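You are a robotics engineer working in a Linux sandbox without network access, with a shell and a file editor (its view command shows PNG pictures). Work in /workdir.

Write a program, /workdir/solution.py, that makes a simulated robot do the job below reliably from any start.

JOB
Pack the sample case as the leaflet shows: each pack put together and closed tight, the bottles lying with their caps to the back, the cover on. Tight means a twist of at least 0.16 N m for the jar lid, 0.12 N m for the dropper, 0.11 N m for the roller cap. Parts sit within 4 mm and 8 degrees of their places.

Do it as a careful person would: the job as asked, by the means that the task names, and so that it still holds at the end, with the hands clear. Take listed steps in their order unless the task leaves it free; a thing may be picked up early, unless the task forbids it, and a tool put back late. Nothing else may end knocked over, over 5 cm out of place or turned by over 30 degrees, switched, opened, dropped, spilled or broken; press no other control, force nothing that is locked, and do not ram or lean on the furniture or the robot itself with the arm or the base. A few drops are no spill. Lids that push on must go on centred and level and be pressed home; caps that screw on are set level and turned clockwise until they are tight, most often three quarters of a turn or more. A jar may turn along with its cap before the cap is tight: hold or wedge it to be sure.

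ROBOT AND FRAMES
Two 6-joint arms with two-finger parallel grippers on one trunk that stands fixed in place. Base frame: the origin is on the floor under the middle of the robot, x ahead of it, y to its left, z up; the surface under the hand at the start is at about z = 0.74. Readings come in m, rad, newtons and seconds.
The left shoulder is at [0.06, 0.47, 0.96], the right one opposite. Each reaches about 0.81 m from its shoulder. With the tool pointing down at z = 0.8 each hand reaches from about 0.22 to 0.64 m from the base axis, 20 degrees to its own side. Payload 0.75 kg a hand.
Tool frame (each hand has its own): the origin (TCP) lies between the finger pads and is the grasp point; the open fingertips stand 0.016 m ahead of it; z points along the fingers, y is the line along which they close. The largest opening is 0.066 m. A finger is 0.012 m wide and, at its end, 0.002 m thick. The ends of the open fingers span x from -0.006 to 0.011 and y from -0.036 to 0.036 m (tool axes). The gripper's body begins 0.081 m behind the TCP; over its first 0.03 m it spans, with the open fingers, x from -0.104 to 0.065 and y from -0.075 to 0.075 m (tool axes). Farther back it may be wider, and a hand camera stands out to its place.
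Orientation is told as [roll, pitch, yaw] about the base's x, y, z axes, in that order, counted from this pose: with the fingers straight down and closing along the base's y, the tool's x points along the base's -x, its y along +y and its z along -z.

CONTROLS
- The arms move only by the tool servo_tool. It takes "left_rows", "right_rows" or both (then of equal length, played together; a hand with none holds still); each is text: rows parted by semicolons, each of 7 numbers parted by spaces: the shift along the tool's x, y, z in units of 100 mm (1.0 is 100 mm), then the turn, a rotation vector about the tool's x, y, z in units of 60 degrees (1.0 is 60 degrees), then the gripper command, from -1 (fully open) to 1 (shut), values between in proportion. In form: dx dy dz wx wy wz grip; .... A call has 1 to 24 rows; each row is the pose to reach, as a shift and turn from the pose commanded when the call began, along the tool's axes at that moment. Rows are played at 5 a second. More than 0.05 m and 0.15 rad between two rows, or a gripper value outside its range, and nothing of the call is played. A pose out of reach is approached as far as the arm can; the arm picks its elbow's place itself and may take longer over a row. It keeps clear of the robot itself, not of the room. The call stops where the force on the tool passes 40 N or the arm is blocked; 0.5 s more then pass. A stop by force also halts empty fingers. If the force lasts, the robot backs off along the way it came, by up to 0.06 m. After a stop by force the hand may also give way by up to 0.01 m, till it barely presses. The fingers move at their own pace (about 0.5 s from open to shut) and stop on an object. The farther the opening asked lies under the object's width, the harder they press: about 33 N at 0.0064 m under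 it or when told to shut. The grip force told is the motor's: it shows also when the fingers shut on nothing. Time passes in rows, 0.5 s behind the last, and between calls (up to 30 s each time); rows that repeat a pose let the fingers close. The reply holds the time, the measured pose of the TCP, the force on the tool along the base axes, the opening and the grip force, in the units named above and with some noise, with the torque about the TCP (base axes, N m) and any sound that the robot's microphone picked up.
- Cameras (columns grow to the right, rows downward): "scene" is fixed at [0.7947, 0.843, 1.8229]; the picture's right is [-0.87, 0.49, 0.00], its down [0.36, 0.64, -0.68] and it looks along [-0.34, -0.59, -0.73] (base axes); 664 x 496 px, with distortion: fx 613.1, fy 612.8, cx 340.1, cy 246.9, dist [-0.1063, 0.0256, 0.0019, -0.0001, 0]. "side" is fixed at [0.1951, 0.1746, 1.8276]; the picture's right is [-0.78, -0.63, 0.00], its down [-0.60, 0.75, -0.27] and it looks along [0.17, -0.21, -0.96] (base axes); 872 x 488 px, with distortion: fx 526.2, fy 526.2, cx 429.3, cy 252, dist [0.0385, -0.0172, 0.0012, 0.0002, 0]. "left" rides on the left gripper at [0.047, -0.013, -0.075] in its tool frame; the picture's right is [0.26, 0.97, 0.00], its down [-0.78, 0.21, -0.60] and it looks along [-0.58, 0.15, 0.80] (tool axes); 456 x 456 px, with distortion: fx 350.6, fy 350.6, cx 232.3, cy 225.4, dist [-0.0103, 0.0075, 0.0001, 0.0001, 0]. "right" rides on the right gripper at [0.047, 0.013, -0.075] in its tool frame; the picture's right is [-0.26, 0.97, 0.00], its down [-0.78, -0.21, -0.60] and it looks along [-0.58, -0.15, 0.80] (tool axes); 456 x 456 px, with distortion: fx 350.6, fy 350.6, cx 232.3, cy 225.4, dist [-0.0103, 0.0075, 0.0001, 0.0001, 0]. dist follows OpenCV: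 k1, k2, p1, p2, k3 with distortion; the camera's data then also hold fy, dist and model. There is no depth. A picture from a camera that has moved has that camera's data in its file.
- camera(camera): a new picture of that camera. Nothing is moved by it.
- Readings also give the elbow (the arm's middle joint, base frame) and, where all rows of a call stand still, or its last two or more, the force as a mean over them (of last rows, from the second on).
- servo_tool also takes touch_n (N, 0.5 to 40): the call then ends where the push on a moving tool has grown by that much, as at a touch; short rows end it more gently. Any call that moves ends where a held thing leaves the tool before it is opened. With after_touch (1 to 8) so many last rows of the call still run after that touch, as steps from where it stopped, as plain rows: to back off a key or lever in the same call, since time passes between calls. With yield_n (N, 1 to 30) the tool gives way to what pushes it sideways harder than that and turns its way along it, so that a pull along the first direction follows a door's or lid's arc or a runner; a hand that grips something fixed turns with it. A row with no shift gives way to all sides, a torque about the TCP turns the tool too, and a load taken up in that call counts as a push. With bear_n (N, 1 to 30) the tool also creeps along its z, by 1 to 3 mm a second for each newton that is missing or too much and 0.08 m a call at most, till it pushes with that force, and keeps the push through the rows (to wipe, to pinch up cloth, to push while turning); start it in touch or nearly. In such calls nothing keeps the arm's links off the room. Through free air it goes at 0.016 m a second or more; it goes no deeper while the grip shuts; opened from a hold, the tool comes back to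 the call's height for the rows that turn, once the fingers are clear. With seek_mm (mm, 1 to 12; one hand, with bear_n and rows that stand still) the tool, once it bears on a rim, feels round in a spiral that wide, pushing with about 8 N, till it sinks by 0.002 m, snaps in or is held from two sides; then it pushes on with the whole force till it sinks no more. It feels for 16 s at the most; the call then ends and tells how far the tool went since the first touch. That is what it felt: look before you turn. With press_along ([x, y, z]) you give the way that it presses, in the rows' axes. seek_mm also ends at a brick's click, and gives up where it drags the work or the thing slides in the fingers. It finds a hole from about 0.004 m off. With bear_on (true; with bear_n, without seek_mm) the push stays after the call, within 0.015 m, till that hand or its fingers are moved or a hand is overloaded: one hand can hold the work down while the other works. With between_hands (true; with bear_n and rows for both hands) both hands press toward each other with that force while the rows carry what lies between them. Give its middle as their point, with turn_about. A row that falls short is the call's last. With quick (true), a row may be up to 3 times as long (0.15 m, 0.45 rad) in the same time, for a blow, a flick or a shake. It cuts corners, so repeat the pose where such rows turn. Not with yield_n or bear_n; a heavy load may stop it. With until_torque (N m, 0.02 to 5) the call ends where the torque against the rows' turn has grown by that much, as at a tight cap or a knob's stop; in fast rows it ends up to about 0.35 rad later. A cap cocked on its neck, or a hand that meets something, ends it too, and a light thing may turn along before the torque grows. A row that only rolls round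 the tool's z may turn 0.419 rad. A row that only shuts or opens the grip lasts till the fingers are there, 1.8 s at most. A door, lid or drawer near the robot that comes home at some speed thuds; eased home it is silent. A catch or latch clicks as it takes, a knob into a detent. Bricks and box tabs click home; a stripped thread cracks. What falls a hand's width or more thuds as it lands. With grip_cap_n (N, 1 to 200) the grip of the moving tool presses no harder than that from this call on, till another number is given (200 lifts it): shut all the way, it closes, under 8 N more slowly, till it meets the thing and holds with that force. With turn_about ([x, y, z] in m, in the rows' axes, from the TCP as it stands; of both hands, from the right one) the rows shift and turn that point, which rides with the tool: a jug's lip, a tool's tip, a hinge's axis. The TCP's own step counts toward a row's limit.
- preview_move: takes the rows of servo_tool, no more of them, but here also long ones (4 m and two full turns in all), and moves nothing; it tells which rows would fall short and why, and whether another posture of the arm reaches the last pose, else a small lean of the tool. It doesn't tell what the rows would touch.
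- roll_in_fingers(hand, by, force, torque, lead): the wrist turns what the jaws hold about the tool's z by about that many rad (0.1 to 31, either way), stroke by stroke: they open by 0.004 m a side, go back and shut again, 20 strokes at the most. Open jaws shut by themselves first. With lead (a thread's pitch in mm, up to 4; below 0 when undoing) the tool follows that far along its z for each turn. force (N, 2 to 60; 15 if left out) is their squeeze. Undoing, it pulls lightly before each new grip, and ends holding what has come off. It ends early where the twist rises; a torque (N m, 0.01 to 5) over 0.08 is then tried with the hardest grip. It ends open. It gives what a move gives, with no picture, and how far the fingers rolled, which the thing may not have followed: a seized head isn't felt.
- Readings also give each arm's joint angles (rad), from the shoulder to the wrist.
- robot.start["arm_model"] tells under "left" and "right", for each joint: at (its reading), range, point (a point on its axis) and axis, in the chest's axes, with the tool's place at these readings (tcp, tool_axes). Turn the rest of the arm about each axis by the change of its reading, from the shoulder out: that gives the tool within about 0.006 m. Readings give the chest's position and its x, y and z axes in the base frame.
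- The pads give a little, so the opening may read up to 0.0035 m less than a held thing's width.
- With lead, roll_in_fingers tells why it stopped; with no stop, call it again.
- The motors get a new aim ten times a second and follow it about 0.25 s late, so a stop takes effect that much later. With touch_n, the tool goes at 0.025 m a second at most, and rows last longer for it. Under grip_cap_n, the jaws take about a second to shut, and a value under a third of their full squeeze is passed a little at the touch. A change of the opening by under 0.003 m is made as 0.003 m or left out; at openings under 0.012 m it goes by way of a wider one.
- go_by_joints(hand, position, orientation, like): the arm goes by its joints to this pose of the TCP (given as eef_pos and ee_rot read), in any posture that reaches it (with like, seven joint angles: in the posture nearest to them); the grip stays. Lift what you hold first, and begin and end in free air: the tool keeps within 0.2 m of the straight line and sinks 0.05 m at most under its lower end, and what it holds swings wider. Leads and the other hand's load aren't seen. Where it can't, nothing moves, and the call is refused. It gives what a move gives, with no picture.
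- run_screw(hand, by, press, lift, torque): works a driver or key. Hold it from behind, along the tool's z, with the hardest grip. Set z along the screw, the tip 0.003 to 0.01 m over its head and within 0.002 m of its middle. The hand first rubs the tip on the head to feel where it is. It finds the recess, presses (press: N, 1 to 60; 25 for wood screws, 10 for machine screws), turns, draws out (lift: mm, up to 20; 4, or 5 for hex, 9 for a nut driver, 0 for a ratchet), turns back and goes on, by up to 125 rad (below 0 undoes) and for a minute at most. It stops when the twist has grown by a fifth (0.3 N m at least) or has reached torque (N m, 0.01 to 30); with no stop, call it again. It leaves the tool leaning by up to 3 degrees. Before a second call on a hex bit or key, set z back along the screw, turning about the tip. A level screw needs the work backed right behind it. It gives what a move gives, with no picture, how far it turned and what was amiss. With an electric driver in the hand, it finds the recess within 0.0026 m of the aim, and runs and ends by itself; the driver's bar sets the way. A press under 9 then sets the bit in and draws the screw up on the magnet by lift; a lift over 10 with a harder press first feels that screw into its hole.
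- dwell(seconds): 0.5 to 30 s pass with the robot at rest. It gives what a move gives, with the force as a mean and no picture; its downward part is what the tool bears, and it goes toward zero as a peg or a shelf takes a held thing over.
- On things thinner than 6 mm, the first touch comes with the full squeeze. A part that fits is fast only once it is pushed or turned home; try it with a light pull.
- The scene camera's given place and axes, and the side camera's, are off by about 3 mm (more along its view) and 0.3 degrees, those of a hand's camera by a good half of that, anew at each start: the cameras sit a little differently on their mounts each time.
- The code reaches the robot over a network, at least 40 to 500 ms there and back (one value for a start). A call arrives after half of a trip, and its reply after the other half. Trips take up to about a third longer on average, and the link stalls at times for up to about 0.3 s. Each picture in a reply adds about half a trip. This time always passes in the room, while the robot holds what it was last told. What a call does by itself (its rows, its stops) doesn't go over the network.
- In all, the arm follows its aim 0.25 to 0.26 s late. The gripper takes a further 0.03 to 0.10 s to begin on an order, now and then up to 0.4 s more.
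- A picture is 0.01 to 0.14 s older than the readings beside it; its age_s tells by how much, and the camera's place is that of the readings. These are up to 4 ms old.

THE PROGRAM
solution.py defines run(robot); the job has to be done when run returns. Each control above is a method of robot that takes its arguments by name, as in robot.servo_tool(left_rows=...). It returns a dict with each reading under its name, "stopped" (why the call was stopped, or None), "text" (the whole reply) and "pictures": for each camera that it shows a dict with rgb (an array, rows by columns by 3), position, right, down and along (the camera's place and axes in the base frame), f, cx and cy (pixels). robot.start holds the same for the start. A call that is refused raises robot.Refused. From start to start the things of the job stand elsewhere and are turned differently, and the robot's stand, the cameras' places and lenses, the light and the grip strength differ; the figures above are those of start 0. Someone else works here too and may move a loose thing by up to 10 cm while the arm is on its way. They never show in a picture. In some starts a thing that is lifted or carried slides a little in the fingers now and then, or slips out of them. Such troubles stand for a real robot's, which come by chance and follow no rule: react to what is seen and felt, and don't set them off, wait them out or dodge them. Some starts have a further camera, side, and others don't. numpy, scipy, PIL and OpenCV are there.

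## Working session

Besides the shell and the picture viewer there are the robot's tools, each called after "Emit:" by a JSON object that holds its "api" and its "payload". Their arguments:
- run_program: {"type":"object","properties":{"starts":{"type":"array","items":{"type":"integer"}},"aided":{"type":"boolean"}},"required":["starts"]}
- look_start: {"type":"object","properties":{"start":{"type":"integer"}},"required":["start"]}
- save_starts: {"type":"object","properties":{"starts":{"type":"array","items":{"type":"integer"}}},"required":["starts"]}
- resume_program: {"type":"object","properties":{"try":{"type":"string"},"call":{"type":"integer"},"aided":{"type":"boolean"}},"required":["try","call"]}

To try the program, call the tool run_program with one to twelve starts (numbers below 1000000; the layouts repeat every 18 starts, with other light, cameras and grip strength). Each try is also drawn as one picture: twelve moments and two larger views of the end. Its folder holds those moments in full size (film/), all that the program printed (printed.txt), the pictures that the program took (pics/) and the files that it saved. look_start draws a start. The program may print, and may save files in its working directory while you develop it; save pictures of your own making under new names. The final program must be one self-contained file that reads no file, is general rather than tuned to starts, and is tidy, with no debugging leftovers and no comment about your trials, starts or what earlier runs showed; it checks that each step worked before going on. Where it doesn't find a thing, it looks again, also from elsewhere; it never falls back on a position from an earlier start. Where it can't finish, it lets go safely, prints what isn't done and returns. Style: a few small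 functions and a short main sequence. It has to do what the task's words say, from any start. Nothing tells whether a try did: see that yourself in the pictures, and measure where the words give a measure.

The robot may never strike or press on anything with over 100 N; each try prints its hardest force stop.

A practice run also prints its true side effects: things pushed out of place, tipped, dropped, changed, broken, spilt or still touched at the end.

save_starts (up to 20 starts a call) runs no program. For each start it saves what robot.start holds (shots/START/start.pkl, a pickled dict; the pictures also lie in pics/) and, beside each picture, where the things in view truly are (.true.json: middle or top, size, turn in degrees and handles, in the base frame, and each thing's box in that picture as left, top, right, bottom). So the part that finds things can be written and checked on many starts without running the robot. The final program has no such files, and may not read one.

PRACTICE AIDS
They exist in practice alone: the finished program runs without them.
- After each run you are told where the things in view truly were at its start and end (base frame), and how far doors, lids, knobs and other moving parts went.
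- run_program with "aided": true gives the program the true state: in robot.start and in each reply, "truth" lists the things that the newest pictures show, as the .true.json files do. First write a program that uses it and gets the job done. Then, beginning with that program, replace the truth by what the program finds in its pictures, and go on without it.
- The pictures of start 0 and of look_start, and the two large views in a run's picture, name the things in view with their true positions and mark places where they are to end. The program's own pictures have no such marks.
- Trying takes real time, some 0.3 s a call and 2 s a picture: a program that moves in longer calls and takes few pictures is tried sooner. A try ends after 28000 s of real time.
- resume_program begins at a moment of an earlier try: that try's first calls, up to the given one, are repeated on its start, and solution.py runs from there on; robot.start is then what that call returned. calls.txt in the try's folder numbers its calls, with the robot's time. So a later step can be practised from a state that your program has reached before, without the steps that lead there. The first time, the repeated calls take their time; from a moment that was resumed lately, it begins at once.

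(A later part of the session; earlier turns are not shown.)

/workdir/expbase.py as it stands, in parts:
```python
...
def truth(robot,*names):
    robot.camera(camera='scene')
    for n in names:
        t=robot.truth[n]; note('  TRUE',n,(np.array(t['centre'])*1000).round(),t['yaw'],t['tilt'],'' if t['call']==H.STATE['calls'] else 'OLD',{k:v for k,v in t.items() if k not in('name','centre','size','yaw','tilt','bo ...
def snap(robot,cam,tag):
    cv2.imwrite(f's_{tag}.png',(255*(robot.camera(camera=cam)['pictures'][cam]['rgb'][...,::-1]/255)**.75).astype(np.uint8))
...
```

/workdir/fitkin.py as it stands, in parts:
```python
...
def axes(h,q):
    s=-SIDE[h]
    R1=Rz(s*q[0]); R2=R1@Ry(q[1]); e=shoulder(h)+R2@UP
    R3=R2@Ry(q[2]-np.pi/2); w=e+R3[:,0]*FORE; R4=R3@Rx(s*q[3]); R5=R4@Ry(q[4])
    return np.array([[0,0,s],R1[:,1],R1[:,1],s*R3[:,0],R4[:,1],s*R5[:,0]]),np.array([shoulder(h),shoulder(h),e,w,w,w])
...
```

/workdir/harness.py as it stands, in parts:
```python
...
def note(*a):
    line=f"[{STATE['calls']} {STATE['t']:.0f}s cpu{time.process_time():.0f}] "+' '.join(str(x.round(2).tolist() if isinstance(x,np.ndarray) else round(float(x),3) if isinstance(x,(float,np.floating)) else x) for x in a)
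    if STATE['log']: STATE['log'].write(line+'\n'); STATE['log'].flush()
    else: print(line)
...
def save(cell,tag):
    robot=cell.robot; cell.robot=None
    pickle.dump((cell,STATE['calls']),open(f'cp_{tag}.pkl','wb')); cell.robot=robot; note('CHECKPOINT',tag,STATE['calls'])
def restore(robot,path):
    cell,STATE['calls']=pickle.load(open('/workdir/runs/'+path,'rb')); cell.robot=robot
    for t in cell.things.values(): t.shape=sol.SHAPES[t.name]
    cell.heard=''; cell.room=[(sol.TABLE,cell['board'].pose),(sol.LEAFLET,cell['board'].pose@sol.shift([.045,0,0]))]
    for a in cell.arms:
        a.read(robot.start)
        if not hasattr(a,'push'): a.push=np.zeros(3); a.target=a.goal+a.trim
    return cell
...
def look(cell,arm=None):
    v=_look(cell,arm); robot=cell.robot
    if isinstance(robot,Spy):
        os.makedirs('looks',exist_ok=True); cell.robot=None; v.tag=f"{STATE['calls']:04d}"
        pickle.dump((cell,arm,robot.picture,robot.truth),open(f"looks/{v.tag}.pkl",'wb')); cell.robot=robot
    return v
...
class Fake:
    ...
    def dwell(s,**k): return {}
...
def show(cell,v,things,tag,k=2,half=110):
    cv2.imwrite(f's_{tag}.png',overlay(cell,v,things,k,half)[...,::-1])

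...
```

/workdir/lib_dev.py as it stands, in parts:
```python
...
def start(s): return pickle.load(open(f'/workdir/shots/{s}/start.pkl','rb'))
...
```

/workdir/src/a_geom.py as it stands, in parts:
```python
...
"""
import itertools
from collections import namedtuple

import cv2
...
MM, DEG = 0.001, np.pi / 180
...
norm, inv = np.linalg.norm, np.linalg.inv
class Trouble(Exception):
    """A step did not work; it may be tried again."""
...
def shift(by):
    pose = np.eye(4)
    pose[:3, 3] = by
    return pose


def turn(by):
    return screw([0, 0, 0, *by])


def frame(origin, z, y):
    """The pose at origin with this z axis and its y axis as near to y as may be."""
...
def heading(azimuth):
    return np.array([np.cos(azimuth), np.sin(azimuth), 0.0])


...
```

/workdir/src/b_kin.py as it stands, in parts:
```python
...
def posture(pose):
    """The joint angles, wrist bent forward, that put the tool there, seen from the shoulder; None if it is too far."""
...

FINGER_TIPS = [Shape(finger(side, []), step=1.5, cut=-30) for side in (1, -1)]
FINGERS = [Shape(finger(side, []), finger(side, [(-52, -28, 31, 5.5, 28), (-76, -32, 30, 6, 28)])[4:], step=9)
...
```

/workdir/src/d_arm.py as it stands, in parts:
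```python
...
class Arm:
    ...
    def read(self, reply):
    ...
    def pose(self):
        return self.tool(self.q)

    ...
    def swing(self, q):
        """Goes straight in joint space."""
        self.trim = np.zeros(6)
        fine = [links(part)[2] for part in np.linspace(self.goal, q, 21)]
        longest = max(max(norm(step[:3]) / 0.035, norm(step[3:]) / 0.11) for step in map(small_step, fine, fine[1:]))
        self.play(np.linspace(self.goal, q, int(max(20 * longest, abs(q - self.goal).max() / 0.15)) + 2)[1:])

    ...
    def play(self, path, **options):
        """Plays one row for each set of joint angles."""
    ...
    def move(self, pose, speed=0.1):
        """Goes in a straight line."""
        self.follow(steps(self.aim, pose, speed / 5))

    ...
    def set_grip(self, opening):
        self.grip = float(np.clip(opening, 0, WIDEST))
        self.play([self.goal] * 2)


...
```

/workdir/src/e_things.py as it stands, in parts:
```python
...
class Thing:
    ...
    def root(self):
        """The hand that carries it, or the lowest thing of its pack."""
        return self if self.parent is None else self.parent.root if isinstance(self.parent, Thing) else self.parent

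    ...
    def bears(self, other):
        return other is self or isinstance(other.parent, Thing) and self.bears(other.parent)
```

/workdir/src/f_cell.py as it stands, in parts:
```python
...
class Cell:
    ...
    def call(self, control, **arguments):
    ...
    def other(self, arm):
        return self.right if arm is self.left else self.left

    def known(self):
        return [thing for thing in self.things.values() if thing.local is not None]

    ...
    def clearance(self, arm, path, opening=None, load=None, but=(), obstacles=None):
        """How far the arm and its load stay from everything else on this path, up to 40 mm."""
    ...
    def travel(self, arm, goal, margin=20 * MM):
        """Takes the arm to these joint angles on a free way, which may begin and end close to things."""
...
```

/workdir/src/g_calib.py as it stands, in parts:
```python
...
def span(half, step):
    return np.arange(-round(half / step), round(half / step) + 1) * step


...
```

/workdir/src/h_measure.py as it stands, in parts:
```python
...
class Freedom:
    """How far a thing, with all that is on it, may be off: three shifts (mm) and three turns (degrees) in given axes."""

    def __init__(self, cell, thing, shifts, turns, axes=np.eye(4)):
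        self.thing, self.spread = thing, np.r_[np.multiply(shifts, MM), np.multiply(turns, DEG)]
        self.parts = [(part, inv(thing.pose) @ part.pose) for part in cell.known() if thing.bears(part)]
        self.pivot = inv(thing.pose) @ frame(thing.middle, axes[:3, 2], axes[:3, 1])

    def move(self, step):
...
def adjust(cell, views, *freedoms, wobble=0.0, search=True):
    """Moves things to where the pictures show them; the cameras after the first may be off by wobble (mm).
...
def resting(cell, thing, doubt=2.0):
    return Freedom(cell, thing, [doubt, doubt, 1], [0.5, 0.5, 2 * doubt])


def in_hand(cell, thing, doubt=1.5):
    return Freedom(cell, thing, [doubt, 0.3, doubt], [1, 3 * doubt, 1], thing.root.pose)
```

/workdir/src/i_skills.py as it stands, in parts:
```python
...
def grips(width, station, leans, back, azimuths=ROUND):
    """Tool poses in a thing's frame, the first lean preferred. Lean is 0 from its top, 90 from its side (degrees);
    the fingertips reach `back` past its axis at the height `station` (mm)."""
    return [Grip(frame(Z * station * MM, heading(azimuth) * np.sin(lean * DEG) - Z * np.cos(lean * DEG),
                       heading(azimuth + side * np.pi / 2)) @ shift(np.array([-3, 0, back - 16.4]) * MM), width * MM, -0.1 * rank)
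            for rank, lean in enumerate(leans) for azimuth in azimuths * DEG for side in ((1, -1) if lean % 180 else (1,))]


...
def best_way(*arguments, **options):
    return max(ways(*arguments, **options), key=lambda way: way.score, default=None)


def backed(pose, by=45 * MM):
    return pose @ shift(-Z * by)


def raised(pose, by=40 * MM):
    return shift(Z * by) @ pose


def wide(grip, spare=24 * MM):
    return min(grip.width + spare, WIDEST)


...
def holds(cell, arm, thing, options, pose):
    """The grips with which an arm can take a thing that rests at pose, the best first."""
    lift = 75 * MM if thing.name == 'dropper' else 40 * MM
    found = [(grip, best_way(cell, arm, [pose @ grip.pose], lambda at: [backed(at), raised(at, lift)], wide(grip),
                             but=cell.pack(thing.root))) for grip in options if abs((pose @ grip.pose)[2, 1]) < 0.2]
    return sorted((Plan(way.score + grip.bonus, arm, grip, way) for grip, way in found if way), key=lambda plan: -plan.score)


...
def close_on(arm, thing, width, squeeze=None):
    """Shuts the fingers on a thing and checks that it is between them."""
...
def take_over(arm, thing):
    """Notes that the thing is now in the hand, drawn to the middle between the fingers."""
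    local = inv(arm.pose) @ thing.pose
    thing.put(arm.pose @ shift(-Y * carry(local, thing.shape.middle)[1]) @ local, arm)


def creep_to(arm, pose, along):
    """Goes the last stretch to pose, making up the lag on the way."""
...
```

```bash
cd /workdir && cat harness.py expbase.py exp.py last.sh off.py solution.py lib_dev.py; ls runs
```

```text
"""dev: loads the sources into one namespace, logs, checkpoints"""
import os
os.environ.setdefault('OPENBLAS_NUM_THREADS','1')
import sys,glob,pickle,time,types,traceback,json
import numpy as np,cv2
cv2.setNumThreads(1)
np.set_printoptions(suppress=True,linewidth=250)
sol=types.ModuleType('sol'); sys.modules['sol']=sol
STATE=dict(calls=0,t=0,log=None,pics=0,cell=None,t0=time.time())
def note(*a):
    line=f"[{STATE['calls']} {STATE['t']:.0f}s cpu{time.process_time():.0f}] "+' '.join(str(x.round(2).tolist() if isinstance(x,np.ndarray) else round(float(x),3) if isinstance(x,(float,np.floating)) else x) for x in a)
    if STATE['log']: STATE['log'].write(line+'\n'); STATE['log'].flush()
    else: print(line)
sol.note=note
for f in sorted(glob.glob('/workdir/src/*.py')): exec(compile(open(f).read(),f,'exec'),sol.__dict__)
NAMES={'cream jar':'jar','inner cup':'cup','jar liner':'liner','jar lid':'lid','powder compact':'compact','case cover':'cover','roller insert':'insert','kitting board':'board','sample case':'case','dropper hanger':'hanger'}
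class Spy:
    def __init__(s,robot): s.robot=robot; s.start=robot.start; s.Refused=robot.Refused; s.truth={}; s.take(robot.start); s.last=robot.start; s.picture=None
    def take(s,r):
        for t in r.get('truth',[]) or []: s.truth[NAMES.get(t['name'],t['name'])]=dict(t,call=STATE['calls'])
    def __getattr__(s,name):
        def f(**kw):
            STATE['calls']+=1
            try: r=getattr(s.robot,name)(**kw)
            except s.Refused as e:
                STATE['calls']-=1; note('  REFUSED',name,str(e),{k:np.round(v,3).tolist() if isinstance(v,list) else v[:60] if isinstance(v,str) else v for k,v in kw.items()},[(s.last[h+'_joint angles'],s.last[h+'_eef_pos']) for h in('left','right') if kw.get('hand',h)==h]); raise
            s.take(r); STATE['t']=r.get('time_s',STATE['t'])
            if 'time_s' in r:
                s.last=r
                extra=[l for l in r['text'].split('\n') if not l.startswith(('left_','right_','time_s','chest','truth')) and 'joints allow' not in l]
                if extra: note('  said',name,extra,[r[h+'_joint angles'] for h in('left','right')] if r.get('stopped') else '')
            else: s.picture=r['pictures'][kw['camera']]; STATE['pics']+=1
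            return r
        return f
def begin(robot):
    STATE['log']=open('log.txt','w'); return Spy(robot)
def save(cell,tag):
    robot=cell.robot; cell.robot=None
    pickle.dump((cell,STATE['calls']),open(f'cp_{tag}.pkl','wb')); cell.robot=robot; note('CHECKPOINT',tag,STATE['calls'])
def restore(robot,path):
    cell,STATE['calls']=pickle.load(open('/workdir/runs/'+path,'rb')); cell.robot=robot
    for t in cell.things.values(): t.shape=sol.SHAPES[t.name]
    cell.heard=''; cell.room=[(sol.TABLE,cell['board'].pose),(sol.LEAFLET,cell['board'].pose@sol.shift([.045,0,0]))]
    for a in cell.arms:
        a.read(robot.start)
        if not hasattr(a,'push'): a.push=np.zeros(3); a.target=a.goal+a.trim
    return cell
def true_pose(t,name):
    s=sol; h=t['size'][2]
    if name=='board': return s.shift([*t['centre'][:2],0.75])
    if name in('case','hanger'): return s.shift([*t['centre'][:2],0.75])
    T=s.shift(t['centre'])@s.turn(s.Z*t['yaw']*s.DEG)@s.turn(s.Y*t['tilt']*s.DEG)@s.shift([0,0,-h/2])
    return T@s.shift([0,0,0.052]) if name=='dropper' else T

import copyreg
def _shape(key): return SH[key]
SH=dict(sol.SHAPES,TABLE=sol.TABLE,LEAFLET=sol.LEAFLET,UNKNOWN=sol.UNKNOWN,STAND=sol.STAND); KEY={id(v):k for k,v in SH.items()}
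copyreg.pickle(sol.Shape,lambda s:(_shape,(KEY[id(s)],)) if id(s) in KEY else (object.__new__,(sol.Shape,),s.__dict__))
copyreg.pickle(sol.View,lambda v:(type(None),()))
_look=sol.Cell.look
def look(cell,arm=None):
    v=_look(cell,arm); robot=cell.robot
    if isinstance(robot,Spy):
        os.makedirs('looks',exist_ok=True); cell.robot=None; v.tag=f"{STATE['calls']:04d}"
        pickle.dump((cell,arm,robot.picture,robot.truth),open(f"looks/{v.tag}.pkl",'wb')); cell.robot=robot
    return v
sol.Cell.look=look
class Fake:
    Refused=KeyError
    def __init__(s,p): s.p=p
    def dwell(s,**k): return {}
    def camera(s,camera): return {'pictures':{camera:s.p}}
def replay(path):
    cell,arm,p,truth=pickle.load(open(path,'rb')); cell.robot=Fake(p); v=_look(cell,arm); v.truth=truth; v.tag=os.path.basename(path)[:-4]; return cell,v
def overlay(cell,v,things,k=2,half=None,at=None):
    from devvis import draw
    cell.furnish(v); p=v.project(sol.carry(things[0].seen(v),things[0].shape.middle) if at is None else at)
    return draw(sol.__dict__,v,[(t.shape,t.seen(v),[t]) for t in things],k,None if half is None else (*p,half))
def show(cell,v,things,tag,k=2,half=110):
    cv2.imwrite(f's_{tag}.png',overlay(cell,v,things,k,half)[...,::-1])

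def crash():
    t,e,tb=sys.exc_info(); note('CRASH',t.__name__,e,'|',' < '.join(f'{f.name}:{f.lineno}' for f in traceback.extract_tb(tb)[::-1]))
def setup(robot):
    cell=Cell(robot)
    for n in ('case','board','hanger'): cell[n].put(H.true_pose(robot.truth[n],n))
    cell.room=[(TABLE,cell['board'].pose),(LEAFLET,cell['case'].pose),(UNKNOWN,cell['board'].pose)]
    for a in cell.arms:
        a.home=a.posture(shift([0.28,0.42*a.side,1.05])@DOWN); a.anchor()
    for a in cell.arms[::-1]: cell.travel(a,a.home)
    for a in cell.arms: calibrate(cell,a); cell.travel(a,a.home)
    cell.room.pop()
    for n in cell.things: cell[n].put(H.true_pose(robot.truth[n],n))
    H.save(cell,'cal'); return cell
def err(a): return small_step(a.aim,a.pose)*1000
def truth(robot,*names):
    robot.camera(camera='scene')
    for n in names:
        t=robot.truth[n]; note('  TRUE',n,(np.array(t['centre'])*1000).round(),t['yaw'],t['tilt'],'' if t['call']==H.STATE['calls'] else 'OLD',{k:v for k,v in t.items() if k not in('name','centre','size','yaw','tilt','box','call','foot_top_z')} or '')
def snap(robot,cam,tag):
    cv2.imwrite(f's_{tag}.png',(255*(robot.camera(camera=cam)['pictures'][cam]['rgb'][...,::-1]/255)**.75).astype(np.uint8))
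def raw(a,tag,wait=1):
    if wait: a.cell.call('dwell',seconds=wait)
    qc=posture(inv(a.shoulder)@a.order)
    note(tag,'defl',((qc-a.q+sag_and_slack(a.q)[0])*1000).round().astype(int),'F',a.force,'T',a.torque,'off',((a.pose[:3,3]-a.aim[:3,3])*1000).round(1),'z',round(a.pose[2,3]*1000,1),'op',round(a.opening*1000,1),a.cell.robot.last[a.name+'_grip_force'])
def true_shift(robot,thing):
    """moves the thing's believed pose so that its middle is the true one"""
    robot.camera(camera='scene'); t=robot.truth[thing.name]
    d=np.array(t['centre'])-carry(thing.pose,thing.shape.middle); thing.put(shift(d)@thing.pose,thing.parent); note('  shifted',thing.name,d*1000,'tilt',t['tilt'],'' if t['call']==H.STATE['calls'] else 'OLD')
def lying(t,way=0):
    return shift(t['centre'])@turn(Z*(t['yaw']+way)*DEG)@turn(Y*np.pi/2)@shift(-Z*t['size'][2]/2)
def lookat(cell,a,p,n,d=(.14,.18)):
    vs=[]
    for q in looking_at(cell,a,p,d,n): cell.travel(a,q); vs.append(cell.look(a))
    return vs
def go(robot):
    cell=H.restore(robot,'020_start9/cp_ins.pkl'); a=cell.right
    ins,cap,bot=cell['insert'],cell['roller cap'],cell['roller bottle']
    goals=spun(bot.pose@shift(Z*.05))
    g=fetch(cell,a,cap,grips(20,17,(60,65,70,55),6),goals,[bot,ins]); truth(robot,'roller cap'); note(cap.middle*1000)
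    H.show(cell,cell.look(a),[cap],'held',3,73)
    goal=carry_over(cell,cap,g,goals,[bot,ins])
    a.move(raised(tool_for(cap,goal),.032)); a.settle()
    v=cell.look(a); adjust(cell,[v],in_hand(cell,cap,1),resting(cell,bot,1.5)); H.show(cell,v,[cap,bot,ins],'over',2,110)
    truth(robot,'roller cap','roller bottle'); note(cap.middle*1000,bot.middle*1000)
    H.save(cell,'capover')
    T=tool_for(cap,bot.pose@shift(Z*.050)); a.move(raised(T,.026)); a.settle(); note('left over',lower(a,T)*1000); truth(robot,'roller cap','roller bottle')
    let_go(a,cap,bot);  truth(robot,'roller cap','roller bottle');  H.save(cell,'capon')
#!/bin/bash
d=$(ls -d /workdir/runs/* | tail -1); cat $d/log.txt | cut -d' ' -f4- | cut -c1-${1:-190}
python3 - $d <<'P'
import sys,glob,os
from lib_dev import *
fs=sorted(glob.glob(sys.argv[1]+'/s_*.png'),key=os.path.getmtime)
if fs: sheet([np.array(Image.open(f)) for f in fs],'a',min(4,len(fs)),1 if len(fs)<9 else .8,[os.path.basename(f)[2:-4] for f in fs])
P
import harness as H,pickle,time
from lib_dev import *
globals().update({k:v for k,v in H.sol.__dict__.items() if not k.startswith('__')})
def cp(path):
    cell,_=pickle.load(open('/workdir/runs/'+path,'rb'))
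    for t in cell.things.values(): t.shape=SHAPES[t.name]
    return cell
def why(cell,a,T,opening,but=()):
    q=a.posture(T)
    if q is None: return 'no posture',posture(inv(a.shoulder)@T)
    b=a.balls(q,opening); out=[]
    for shape,m,back in cell.obstacles(a,but):
        d=shape.distance(carry(back,b[:,:3]))-b[:,3]
        if d.min()<.012: out.append((H.KEY[id(shape)],round(d.min()*1000,1),int(d.argmin())))
    return q.round(2),round(ease(q),2),out
import sys; sys.path.insert(0,'/workdir')
import harness
def run(robot):
    g=dict(harness.sol.__dict__,H=harness); [exec(compile(open(f'/workdir/{f}.py').read(),f'/workdir/{f}.py','exec'),g) for f in ('expbase','exp')]
    try: g['go'](harness.begin(robot))
    except Exception:
        import traceback; harness.crash()
import json,glob,pickle,numpy as np,cv2
from PIL import Image
def truth(s):
    out={}
    for f in glob.glob(f'/workdir/shots/{s}/pics/*.true.json'):
        for t in json.load(open(f))['things']: out[t['name']]=t
    return out
def start(s): return pickle.load(open(f'/workdir/shots/{s}/start.pkl','rb'))
def sheet(ims,name,cols=4,k=1.0,labels=None):
    ims=[cv2.resize(np.ascontiguousarray(i),None,fx=k,fy=k,interpolation=cv2.INTER_CUBIC if k>1 else cv2.INTER_AREA) if k!=1 else np.ascontiguousarray(i).copy() for i in ims]
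    ims=[np.dstack([i]*3) if i.ndim==2 else i for i in ims]
    h=max(i.shape[0] for i in ims); w=max(i.shape[1] for i in ims); rows=-(-len(ims)//cols)
    S=np.zeros((rows*h,cols*w,3),np.uint8)
    for n,i in enumerate(ims):
        y,x=n//cols*h,n%cols*w; S[y:y+i.shape[0],x:x+i.shape[1]]=i
        if labels is not None: cv2.putText(S,str(labels[n]),(x+3,y+15),0,0.5,(255,255,0),1,cv2.LINE_AA)
    Image.fromarray(S).save(f'/workdir/view/{name}.png')
def gam(im,g=0.6): return (255*(im/255.)**g).astype(np.uint8)
def shots_of(run):
    L=pickle.load(open(f'/workdir/runs/{run}/log.pkl','rb'))
    return [dict(cam=e['kw']['camera'],pic=e['r']['pictures'][e['kw']['camera']],r=e['last'],cmd=e['cmd'],what=e.get('what')) for e in L if e['name']=='camera']
002_start0
003_start0
004_start0
004_start9
005_start0
006_start0
006_start9
007_start0
007_start4
007_start9
008_start9
009_start9
010_start9
011_start9
012_start9
013_start9
014_start9
015_start9
016_start9
017_start9
018_start9
019_start9
020_start9
021_start9
022_start9
023_start9
```

View /workdir/start0/pics/000_scene.png

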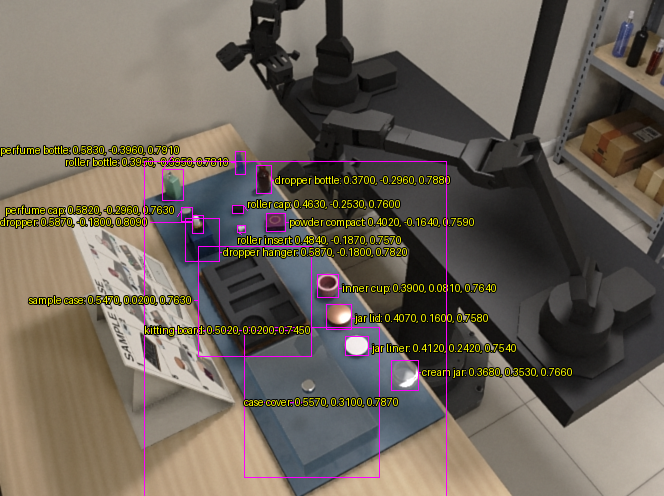

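```bash
cd /workdir && cat > exp.py <<'E'
def go(robot):
    cell=H.restore(robot,'023_start9/cp_capon.pkl'); a=cell.right
    ins,cap,bot=cell['insert'],cell['roller cap'],cell['roller bottle']
    cap.put(bot.pose@shift(Z*.0565),bot)
    adjust(cell,[cell.look(a)],resting(cell,bot,1.5))
    opts=[Grip(frame(Z*.027,-Z,heading(az))@shift(Z*(.016-.0164)),.02,0) for az in ROUND*DEG]
    pl=holds(cell,a,cap,opts,cap.pose)
    pl=min(pl,key=lambda p:p.way.start[5]); note([round(p.way.start[5],1) for p in holds(cell,a,cap,opts,cap.pose)])
    a.grip=.04; cell.travel(a,pl.way.start)
    adjust(cell,[cell.look(a)],resting(cell,bot,1.5))
    creep_to(a,cap.pose@pl.grip.pose,-Z); note(a.lag*1000,a.q)
    close_on(a,cap,.02); raw(a,'closed'); truth(robot,'roller cap','roller bottle')
    H.save(cell,'capgrip')
    a.move(raised(a.aim,-.004),.02); raw(a,'down'); truth(robot,'roller cap','roller bottle')
    for k in range(9):
        if a.goal[5]>2.4: break
        a.play([a.goal+[0,0,0,0,0,.15*(i+1)] for i in range(4)]); raw(a,f'roll{k}',.5); truth(robot,'roller cap','roller bottle')
    H.save(cell,'rolled')
    a.move(raised(a.aim,.03),.05); raw(a,'up'); truth(robot,'roller cap','roller bottle')
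E
```

```text
(no output)
```

Emit:
{"api": "resume_program", "payload": {"try": "023_start9", "call": 207, "aided": true}}

```text
start 9: the program ran to its end; ended at 309 s after 47 calls; force stops 0; side effects: case roller cap is still touched; picture: runs/024_start9/film.png
truly, at the start (base frame, m): cream jar middle [0.297, 0.413, 0.766], turned -32.0 degrees; inner cup middle [0.513, 0.192, 0.764], turned 48.0 degrees; jar liner middle [0.289, 0.138, 0.754], turned -60.0 degrees; dropper bottle middle [0.392, -0.149, 0.788], turned 37.0 degrees; roller bottle middle [0.264, -0.253, 0.781], turned 116.0 degrees; perfume bottle middle [0.311, -0.074, 0.791], turned 41.0 degrees; powder compact middle [0.287, -0.409, 0.759], turned -12.0 degrees; case cover middle [0.455, 0.382, 0.787], turned 88.0 degrees; jar lid middle [0.297, 0.037, 0.758], turned 128.0 degrees; dropper middle [0.487, -0.18, 0.809], turned -90.0 degrees; roller insert middle [0.516, -0.368, 0.757], turned 38.0 degrees; roller cap middle [0.344, -0.417, 0.76], turned 4.0 degrees; perfume cap middle [0.453, -0.401, 0.763], turned 29.0 degrees; dropper hanger middle [0.487, -0.18, 0.782], turned -90.0 degrees; kitting board middle [0.402, 0.02, 0.745], turned -90.0 degrees; sample case middle [0.447, 0.02, 0.763], turned -90.0 degrees
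truly, at the end (base frame, m): cream jar middle [0.297, 0.413, 0.766], turned -32.0 degrees; inner cup middle [0.513, 0.192, 0.764], turned 48.0 degrees; jar liner middle [0.289, 0.138, 0.754], turned -60.0 degrees; dropper bottle middle [0.392, -0.149, 0.788], turned 37.0 degrees; roller bottle middle [0.264, -0.25, 0.81], turned 94.0 degrees; perfume bottle middle [0.311, -0.074, 0.791], turned 41.0 degrees; powder compact middle [0.287, -0.409, 0.759], turned -12.0 degrees; case cover middle [0.455, 0.382, 0.787], turned 88.0 degrees; jar lid middle [0.297, 0.037, 0.758], turned 128.0 degrees; dropper middle [0.487, -0.18, 0.809], turned -90.0 degrees; roller insert middle [0.263, -0.25, 0.843], turned -37.0 degrees; roller cap middle [0.263, -0.25, 0.846], turned 48.0 degrees; perfume cap middle [0.453, -0.401, 0.763], turned 29.0 degrees; dropper hanger middle [0.487, -0.18, 0.782], turned -90.0 degrees; kitting board middle [0.402, 0.02, 0.745], turned -90.0 degrees; sample case middle [0.447, 0.02, 0.763], turned -90.0 degrees
```

```bash
cd /workdir && ./last.sh
```

```text
  adjust ('roller bottle', [0.4, 0.0, -0.4, 0.1, 0.4, -0.2], 0.62) [106, 0, 98]
[np.float64(0.4), np.float64(0.1), np.float64(-0.1), np.float64(-0.4), np.float64(-0.7), np.float64(-0.9), np.float64(-1.2), np.float64(-1.4), np.float64(-1.7), np.float64(-2.0), np.float64(
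  adjust ('roller bottle', [0.3, 0.1, 0.0, 0.3, 0.2, 0.1], 0.57) [85, 0, 96]
[-0.04, 0.13, 0.79] [0.83, 0.1, 0.72, -0.02, 0.73, -2.77]
  closed on roller cap 19.2
closed defl [-1, 14, 4, 7, -4, -10] F [0.2, -1.2, 5.5] T [-0.11, 0.12, -0.01] off [-0.2, 0.4, -0.8] z 833.4 op 19.2 21.4
  TRUE roller cap [264.0, -252.0, 820.0] -3.0 1  
  TRUE roller bottle [264.0, -253.0, 781.0] 117.0 1  
CHECKPOINT capgrip 221
down defl [0, 24, 7, 4, -9, -3] F [-1.1, -1.1, 13.8] T [-0.31, 0.04, 0.03] off [0.7, 1.4, 2.7] z 833.0 op 19.4 20.4
  TRUE roller cap [265.0, -251.0, 820.0] -3.0 1  
  TRUE roller bottle [265.0, -252.0, 781.0] 117.0 1  
roll0 defl [0, 24, 7, 4, -6, -3] F [0.0, -2.3, 12.5] T [-0.18, -0.01, 0.05] off [0.9, 1.7, 2.4] z 832.7 op 19.4 20.6
  TRUE roller cap [265.0, -251.0, 819.0] -37.0 1  
  TRUE roller bottle [264.0, -251.0, 781.0] 113.0 1  
roll1 defl [1, 22, 7, 2, -6, 1] F [-1.4, -1.7, 12.9] T [-0.19, 0.08, 0.1] off [0.9, 1.9, 2.2] z 832.5 op 19.4 21.3
  TRUE roller cap [265.0, -251.0, 819.0] -72.0 1  
  TRUE roller bottle [264.0, -251.0, 781.0] 110.0 1  
roll2 defl [1, 21, 7, 1, -4, 2] F [-0.8, -2.8, 12.9] T [-0.12, 0.01, 0.07] off [0.9, 2.2, 1.9] z 832.2 op 19.4 21.5
  TRUE roller cap [265.0, -251.0, 819.0] -106.0 1  
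  TRUE roller bottle [264.0, -251.0, 781.0] 109.0 1  
roll3 defl [1, 22, 7, 0, -6, 5] F [-0.9, -0.6, 9.9] T [-0.06, -0.09, 0.04] off [0.6, 2.1, 2.0] z 832.3 op 19.4 21.2
  TRUE roller cap [264.0, -251.0, 819.0] -141.0 1  
  TRUE roller bottle [264.0, -251.0, 781.0] 107.0 1  
roll4 defl [1, 22, 5, 1, -1, 0] F [1.6, 2.4, 13.1] T [-0.28, 0.23, -0.05] off [0.7, 2.0, 1.6] z 831.9 op 19.2 21.3
  TRUE roller cap [264.0, -251.0, 818.0] -175.0 1  
  TRUE roller bottle [264.0, -251.0, 781.0] 104.0 1  
roll5 defl [2, 20, 5, -2, -2, 15] F [-0.4, -0.4, 10.5] T [-0.03, -0.01, 0.06] off [0.6, 1.7, 1.1] z 831.4 op 19.2 21.1
  TRUE roller cap [264.0, -251.0, 818.0] 151.0 1  
  TRUE roller bottle [264.0, -251.0, 781.0] 102.0 1  
roll6 defl [-1, 19, 5, 3, -3, 0] F [1.1, 0.8, 9.4] T [-0.22, 0.17, 0.02] off [0.3, 1.5, 0.9] z 831.1 op 19.2 20.6
  TRUE roller cap [264.0, -251.0, 818.0] 116.0 1  
  TRUE roller bottle [264.0, -251.0, 781.0] 100.0 1  
roll7 defl [1, 19, 4, 0, -2, -3] F [-0.4, -0.4, 7.9] T [-0.04, 0.14, -0.02] off [0.2, 1.3, 0.7] z 831.0 op 19.2 21.3
  TRUE roller cap [264.0, -251.0, 818.0] 81.0 1  
  TRUE roller bottle [264.0, -251.0, 781.0] 97.0 1  
roll8 defl [-2, 19, 3, 4, -1, -2] F [0.1, -1.0, 6.7] T [0.01, 0.0, 0.02] off [-0.3, 1.3, 0.3] z 830.6 op 19.2 21.2
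  TRUE roller cap [264.0, -251.0, 817.0] 47.0 1  
  TRUE roller bottle [264.0, -251.0, 781.0] 94.0 1  
CHECKPOINT rolled 251
up defl [-2, -15, -6, 1, 7, 1] F [0.1, 1.3, -5.4] T [0.15, -0.2, -0.01] off [-0.7, 1.8, -1.3] z 859.0 op 19.2 20.8
  TRUE roller cap [263.0, -250.0, 846.0] 48.0 1  
  TRUE roller bottle [264.0, -250.0, 810.0] 94.0 1  
```

```bash
cd /workdir && python3 - <<'E'
import re
p='src/h_measure.py'; s=open(p).read()
s=s.replace('''    def __init__(self, cell, thing, shifts, turns, axes=np.eye(4)):
        self.thing, self.spread = thing, np.r_[np.multiply(shifts, MM), np.multiply(turns, DEG)]
        self.parts = [(part, inv(thing.pose) @ part.pose) for part in cell.known() if thing.bears(part)]
        self.pivot = inv(thing.pose) @ frame(thing.middle, axes[:3, 2], axes[:3, 1])
''','''    def __init__(self, cell, thing, shifts, turns, axes):
        self.thing, self.spread = thing, np.r_[np.multiply(shifts, MM), np.multiply(turns, DEG)]
        self.parts = [(part, inv(thing.pose) @ part.pose) for part in cell.known() if thing.bears(part)]
        self.pivot = inv(thing.pose) @ axes
''')
s=s.replace("[0.5, 0.5, 2 * doubt])","[0.5, 0.5, 2 * doubt], shift(thing.middle))")
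s=s.replace("[1, 3 * doubt, 1], thing.root.pose)","[1, 3 * doubt, 1], thing.root.pose @ shift(PADS))")
s+='''

def in_other_hand(cell, thing, doubt=2.5):
    return Freedom(cell, thing, [doubt] * 3, [doubt / 2] * 3, shift(thing.middle))
'''
open(p,'w').write(s)
p='src/b_kin.py'; s=open(p).read()
s=s.replace("FINGER_TIPS = [","PADS = np.array([3, 0, 10]) * MM\nFINGER_TIPS = [")
s=s.replace("import itertools","import itertools")
open(p,'w').write(s)
p='src/a_geom.py'; s=open(p).read()
s=s.replace("from collections import namedtuple","from collections import namedtuple\nfrom contextlib import contextmanager")
open(p,'w').write(s)
E
cat > src/j_joints.py <<'E'


# ---------------------------------------------------------------- work with both hands

STROKE = 2.6


@contextmanager
def imagined(arm, q):
    real, arm.q = arm.q, q
    try:
        yield
    finally:
        arm.q = real


def wound(q, roll):
    return np.r_[q[:5], roll]


def meeting(cell, thing, options, rolling):
    """A posture for the hand that carries a thing, and a plan for the other hand to take hold of it in the air."""
    giver = thing.root
    taker, pack, best, floor = cell.other(giver), cell.pack(giver), None, 0.0
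    for count in range(6000):
        place = shift(cell.random.uniform([0.3, -0.1, 0.95], [0.45, 0.1, 1.1]))
        q = giver.posture(place @ turn(Rotation.random(rng=cell.random).as_rotvec()), 0.35)
        if floor > 1.8 - count / 4000:
            break
        if q is None or abs(q[3]) > 2:
            continue
        q = wound(q, -STROKE) if rolling else q
        with imagined(giver, q):
            for grip in options:
                way = best_way(cell, taker, [thing.pose @ grip.pose], lambda at: [backed(at)], wide(grip), but=pack, floor=floor)
                if way:
                    sweep = [wound(q, roll) for roll in span(STROKE, 0.4)] if rolling else [q]
                    sweep.append(giver.posture(backed(giver.pose)))
                    with imagined(taker, taker.posture(way.pose)):
                        if sweep[-1] is not None and cell.clearance(giver, sweep, giver.opening + 10 * MM, np.zeros((0, 3))) > 3 * MM:
                            best, floor = (q, Plan(way.score, taker, grip, way)), way.score
    note('meeting', count, floor, best and best[0], best and best[1].way.start)
    if not best:
        raise Trouble(f'found no way to pass the {thing.name} on')
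    return best


def hold_too(cell, thing, options, rolling=False):
    """The free hand takes hold of what the other one carries; gives its grip."""
    giver = thing.root
    q, (_, taker, grip, way) = meeting(cell, thing, options, rolling)
    with imagined(giver, q):
        if cell.clearance(taker, [taker.q]) < 30 * MM:
            q = q
    cell.travel(giver, q)
    taker.grip = wide(grip)
    cell.travel(taker, way.start)
    taker.set_grip(wide(grip))
    v = cell.look(taker)
    adjust(cell, [v], in_other_hand(cell, thing))
    creep_to(taker, thing.pose @ grip.pose, taker.aim[:3, 2])
    close_on(taker, thing, grip.width)
    take_over(taker, thing)
    return grip
E
cat > exp.py <<'E'
def go(robot):
    cell=H.restore(robot,'024_start9/cp_rolled.pkl'); a=cell.right; b=cell.left
    ins,cap,bot=cell['insert'],cell['roller cap'],cell['roller bottle']
    cap.put(bot.pose@shift(Z*.054),bot)
    take_over(a,bot); a.move(raised(a.aim,.05)); v=cell.look(a); adjust(cell,[v],in_hand(cell,bot)); H.show(cell,v,[bot,cap],'held',2,110)
    hold_too(cell,bot,grips(19.8,14,(105,),6,ROUND[::2]),True)
    H.show(cell,cell.look(b),[bot,cap],'vise',2,110); snap(robot,'scene','scene')
    H.save(cell,'vise')
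    for k in range(26):
        a.play([a.goal+[0,0,0,0,0,.1*(i+1)] for i in range(2)]+[a.goal+[0,0,0,0,0,.2]]*2)
        qc=posture(inv(a.shoulder)@a.order)
        note(k,round(a.q[5]/DEG),'defl6',round((qc-a.q)[5]*1000),'T',a.torque@a.pose[:3,2],b.torque@a.pose[:3,2],'F',a.force@a.pose[:3,2],'open',a.opening*1000,b.opening*1000)
        if k%4==1: truth(robot,'roller cap','roller bottle')
    H.show(cell,cell.look(b),[bot,cap],'vise2',2,110)
    H.save(cell,'tight')
E
```

```text
(no output)
```

Emit:
{"api": "resume_program", "payload": {"try": "024_start9", "call": 251, "aided": true}}

```text
start 9: the program ran to its end; ended at 375 s after 52 calls; force stops 0; side effects: case roller is still touched; case roller cap is still touched; picture: runs/025_start9/film.png
truly, at the start (base frame, m): cream jar middle [0.297, 0.413, 0.766], turned -32.0 degrees; inner cup middle [0.513, 0.192, 0.764], turned 48.0 degrees; jar liner middle [0.289, 0.138, 0.754], turned -60.0 degrees; dropper bottle middle [0.392, -0.149, 0.788], turned 37.0 degrees; roller bottle middle [0.264, -0.253, 0.781], turned 116.0 degrees; perfume bottle middle [0.311, -0.074, 0.791], turned 41.0 degrees; powder compact middle [0.287, -0.409, 0.759], turned -12.0 degrees; case cover middle [0.455, 0.382, 0.787], turned 88.0 degrees; jar lid middle [0.297, 0.037, 0.758], turned 128.0 degrees; dropper middle [0.487, -0.18, 0.809], turned -90.0 degrees; roller insert middle [0.516, -0.368, 0.757], turned 38.0 degrees; roller cap middle [0.344, -0.417, 0.76], turned 4.0 degrees; perfume cap middle [0.453, -0.401, 0.763], turned 29.0 degrees; dropper hanger middle [0.487, -0.18, 0.782], turned -90.0 degrees; kitting board middle [0.402, 0.02, 0.745], turned -90.0 degrees; sample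 case middle [0.447, 0.02, 0.763], turned -90.0 degrees
truly, at the end (base frame, m): cream jar middle [0.297, 0.413, 0.766], turned -32.0 degrees; inner cup middle [0.513, 0.192, 0.764], turned 48.0 degrees; jar liner middle [0.289, 0.138, 0.754], turned -60.0 degrees; dropper bottle middle [0.392, -0.149, 0.788], turned 37.0 degrees; roller bottle middle [0.389, 0.044, 0.981], turned 47.0 degrees; perfume bottle middle [0.311, -0.074, 0.791], turned 41.0 degrees; powder compact middle [0.287, -0.409, 0.759], turned -12.0 degrees; case cover middle [0.455, 0.382, 0.787], turned 88.0 degrees; jar lid middle [0.297, 0.037, 0.758], turned 128.0 degrees; dropper middle [0.487, -0.18, 0.809], turned -90.0 degrees; roller cap middle [0.363, 0.039, 1.003], turned 99.0 degrees; perfume cap middle [0.453, -0.401, 0.763], turned 29.0 degrees; sample case middle [0.447, 0.02, 0.763], turned -90.0 degrees; kitting board middle [0.402, 0.02, 0.745], turned -90.0 degrees; dropper hanger middle [0.487, -0.18, 0.782], turned -90.0 degrees; sample case leaflet middle [0.724, 0.029, 0.873], turned -82.0 degrees
```

```bash
cd /workdir && ./last.sh
```

```text
  adjust ('roller bottle', [2.2, -0.4, -0.4, -0.3, 0.6, 0.3], 0.48) [101, 0, 81]
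meeting 8 1.928 [1.29, 0.5, -0.32, -0.88, 1.03, -2.6] [-0.41, 0.56, -0.05, -1.39, 1.4, -0.41]
  adjust ('roller bottle', [-2.1, -2.2, 0.2, -0.1, -0.0, -0.2], 0.49) [68, 0, 0]
  closed on roller bottle 18.7
CHECKPOINT vise 268
0 -137 defl6 1 T -0.028 0.037 F -0.809 open 19.2 18.7
1 -126 defl6 3 T -0.051 -0.054 F -2.582 open 19.2 18.7
  TRUE roller cap [362.0, 39.0, 1006.0] 4.0 50  
  TRUE roller bottle [389.0, 46.0, 983.0] 86.0 50  
2 -115 defl6 5 T -0.057 -0.005 F -3.209 open 19.2 18.7
3 -104 defl6 11 T -0.046 0.015 F -1.741 open 19.2 18.7
4 -92 defl6 17 T -0.094 0.033 F -1.761 open 19.2 18.7
5 -80 defl6 8 T -0.019 0.041 F -2.079 open 19.2 18.7
  TRUE roller cap [362.0, 39.0, 1006.0] -50.0 50  
  TRUE roller bottle [389.0, 45.0, 984.0] 85.0 50  
6 -69 defl6 11 T -0.068 0.023 F -1.614 open 19.2 18.7
7 -58 defl6 13 T -0.078 -0.025 F -1.312 open 19.2 18.7
8 -46 defl6 6 T -0.007 0.039 F -1.373 open 19.2 18.7
9 -35 defl6 8 T -0.026 -0.004 F -0.966 open 19.2 18.7
  TRUE roller cap [363.0, 39.0, 1006.0] -82.0 50  
  TRUE roller bottle [389.0, 45.0, 983.0] 85.0 50  
10 -23 defl6 8 T -0.088 -0.03 F -1.245 open 19.2 18.7
11 -12 defl6 6 T -0.027 -0.008 F 0.236 open 19.2 18.7
12 0 defl6 10 T -0.078 -0.017 F -0.635 open 19.2 18.7
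13 11 defl6 11 T -0.056 0.038 F -1.5 open 19.2 18.7
  TRUE roller cap [363.0, 39.0, 1005.0] -118.0 50  
  TRUE roller bottle [388.0, 45.0, 983.0] 85.0 50  
14 22 defl6 18 T -0.052 0.013 F -2.088 open 19.2 18.7
15 34 defl6 5 T -0.0 0.014 F -0.991 open 19.2 18.7
16 46 defl6 8 T 0.002 0.052 F -0.129 open 19.2 18.7
17 57 defl6 9 T -0.014 -0.082 F 0.065 open 19.2 18.7
  TRUE roller cap [363.0, 38.0, 1005.0] 180.0 49  
  TRUE roller bottle [388.0, 44.0, 982.0] 85.0 49  
18 68 defl6 12 T -0.04 -0.066 F -0.577 open 19.2 18.7
19 80 defl6 13 T -0.116 0.071 F -0.054 open 19.2 18.7
20 91 defl6 18 T -0.199 0.085 F -1.227 open 19.2 18.7
21 102 defl6 16 T -0.172 0.117 F 0.285 open 19.2 18.7
  TRUE roller cap [363.0, 39.0, 1004.0] 128.0 49  
  TRUE roller bottle [388.0, 45.0, 982.0] 82.0 49  
22 114 defl6 18 T -0.209 0.183 F 0.22 open 19.2 18.6
23 126 defl6 12 T -0.106 0.042 F 0.125 open 19.4 18.6
24 136 defl6 23 T -0.242 0.108 F 0.649 open 19.4 18.7
25 148 defl6 17 T -0.216 0.161 F -0.646 open 19.4 18.7
  TRUE roller cap [363.0, 38.0, 1003.0] 99.0 49  
  TRUE roller bottle [388.0, 44.0, 981.0] 47.0 49  
CHECKPOINT tight 303
```

View /workdir/view/a.png

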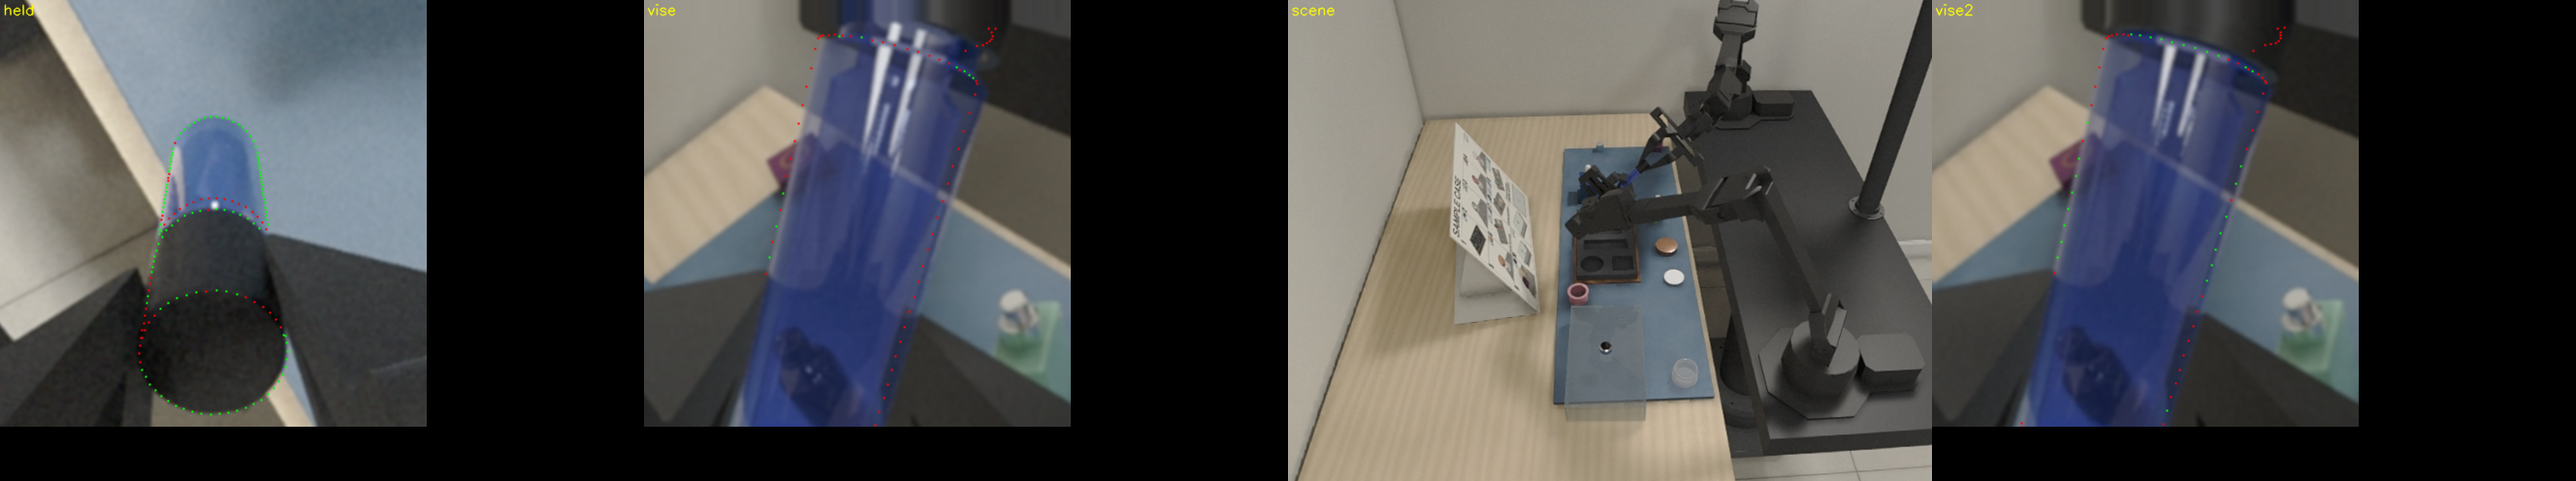

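```bash
cd /workdir && cat > exp.py <<'E'
def go(robot):
    cell=H.restore(robot,'025_start9/cp_tight.pkl'); a=cell.right; b=cell.left
    def rd(tag):
        r=robot.dwell(seconds=2); a.read(r); b.read(r)
        qc=posture(inv(a.shoulder)@a.order)
        note(tag,round(a.q[5]/DEG),'defl6',round((qc-a.q)[5]*1000),'T',a.torque@a.pose[:3,2],b.torque@a.pose[:3,2],'F',a.force@a.pose[:3,2],'open',a.opening*1000,b.opening*1000)
    for k in range(3): rd('rest')
    a.set_grip(.028); a.swing(wound(a.goal,-2.6)); rd('free'); rd('free')
    for lim in (.05,.08,.11,.14,.17):
        a.set_grip(0); a.play([a.goal]*3); q=a.goal
        try: a.play([wound(q,q[5]+.06*(i+1)) for i in range(12)],until_torque=lim)
        except Trouble as e: note(e)
        rd(f'lim {lim} from {q[5]/DEG:.0f}'); a.set_grip(.028); a.play([a.goal]*2)
    a.swing(wound(a.goal,-1))
    truth(robot,'roller cap','roller bottle')
    for t in (.11,.2):
        r=cell.call('roll_in_fingers',hand='right',by=3,force=60,torque=t,lead=3); note(r['stopped']); truth(robot,'roller cap','roller bottle')
E
```

```text
(no output)
```

Emit:
{"api": "resume_program", "payload": {"try": "025_start9", "call": 303, "aided": true}}

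```text
start 9: the program ran to its end; ended at 497 s after 45 calls; force stops 0; side effects: case roller is still touched; case roller cap is still touched; picture: runs/026_start9/film.png
truly, at the start (base frame, m): cream jar middle [0.297, 0.413, 0.766], turned -32.0 degrees; inner cup middle [0.513, 0.192, 0.764], turned 48.0 degrees; jar liner middle [0.289, 0.138, 0.754], turned -60.0 degrees; dropper bottle middle [0.392, -0.149, 0.788], turned 37.0 degrees; roller bottle middle [0.264, -0.253, 0.781], turned 116.0 degrees; perfume bottle middle [0.311, -0.074, 0.791], turned 41.0 degrees; powder compact middle [0.287, -0.409, 0.759], turned -12.0 degrees; case cover middle [0.455, 0.382, 0.787], turned 88.0 degrees; jar lid middle [0.297, 0.037, 0.758], turned 128.0 degrees; dropper middle [0.487, -0.18, 0.809], turned -90.0 degrees; roller insert middle [0.516, -0.368, 0.757], turned 38.0 degrees; roller cap middle [0.344, -0.417, 0.76], turned 4.0 degrees; perfume cap middle [0.453, -0.401, 0.763], turned 29.0 degrees; dropper hanger middle [0.487, -0.18, 0.782], turned -90.0 degrees; kitting board middle [0.402, 0.02, 0.745], turned -90.0 degrees; sample case middle [0.447, 0.02, 0.763], turned -90.0 degrees
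truly, at the end (base frame, m): cream jar middle [0.297, 0.413, 0.766], turned -32.0 degrees; inner cup middle [0.513, 0.192, 0.764], turned 48.0 degrees; jar liner middle [0.289, 0.138, 0.754], turned -60.0 degrees; dropper bottle middle [0.392, -0.149, 0.788], turned 37.0 degrees; roller bottle middle [0.391, 0.048, 0.979], turned 20.0 degrees; perfume bottle middle [0.311, -0.074, 0.791], turned 41.0 degrees; powder compact middle [0.287, -0.409, 0.759], turned -12.0 degrees; case cover middle [0.455, 0.382, 0.787], turned 88.0 degrees; jar lid middle [0.297, 0.037, 0.758], turned 128.0 degrees; dropper middle [0.487, -0.18, 0.809], turned -90.0 degrees; roller cap middle [0.367, 0.049, 1.004], turned 78.0 degrees; perfume cap middle [0.453, -0.401, 0.763], turned 29.0 degrees; sample case middle [0.447, 0.02, 0.763], turned -90.0 degrees; kitting board middle [0.402, 0.02, 0.745], turned -90.0 degrees; dropper hanger middle [0.487, -0.18, 0.782], turned -90.0 degrees; sample case leaflet middle [0.724, 0.029, 0.873], turned -82.0 degrees
```

```bash
cd /workdir && ./last.sh 330
```

```text
rest 148 defl6 17 T -0.211 0.16 F -0.79 open 19.4 18.7
rest 148 defl6 16 T -0.174 0.096 F -0.558 open 19.4 18.7
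rest 148 defl6 16 T -0.132 0.133 F -0.824 open 19.4 18.7
free -149 defl6 -3 T 0.006 0.015 F 0.285 open 28.3 18.7
free -149 defl6 -3 T -0.011 0.045 F -0.833 open 28.3 18.7
lim 0.05 from -149 -108 defl6 6 T -0.121 0.137 F 1.035 open 19.2 18.7
lim 0.08 from -108 -67 defl6 8 T -0.112 0.178 F -1.284 open 18.9 18.7
lim 0.11 from -66 -26 defl6 16 T -0.181 0.19 F -0.538 open 18.7 18.7
lim 0.14 from -25 16 defl6 12 T -0.123 0.138 F -2.779 open 18.4 18.7
lim 0.17 from 16 57 defl6 12 T -0.018 -0.033 F -0.714 open 15.0 18.6
  TRUE roller cap [364.0, 44.0, 1001.0] 81.0 46  
  TRUE roller bottle [389.0, 46.0, 977.0] 19.0 46  
  said roll_in_fingers ['fingers rolled: 0.349', 'strokes: 2', 'stopped: the twist at the wrist rose to the torque asked for'] [[0.504, 0.602, 0.0, 1.496, 1.422, 1.318, 0.414], [1.278, 0.51, 0.0, 1.243, -0.866, 1.049, -0.223]]
the twist at the wrist rose to the torque asked for
  TRUE roller cap [365.0, 42.0, 1001.0] 85.0 48  
  TRUE roller bottle [390.0, 46.0, 978.0] 21.0 48  
  said roll_in_fingers ['fingers rolled: 0.14', 'strokes: 1', 'stopped: the grip shut on nothing'] [[0.504, 0.602, 0.0, 1.496, 1.424, 1.318, 0.415], [1.276, 0.51, 0.0, 1.241, -0.869, 1.049, 0.148]]
the grip shut on nothing
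  TRUE roller cap [367.0, 49.0, 1004.0] 78.0 43  
  TRUE roller bottle [391.0, 48.0, 979.0] 20.0 43  
```

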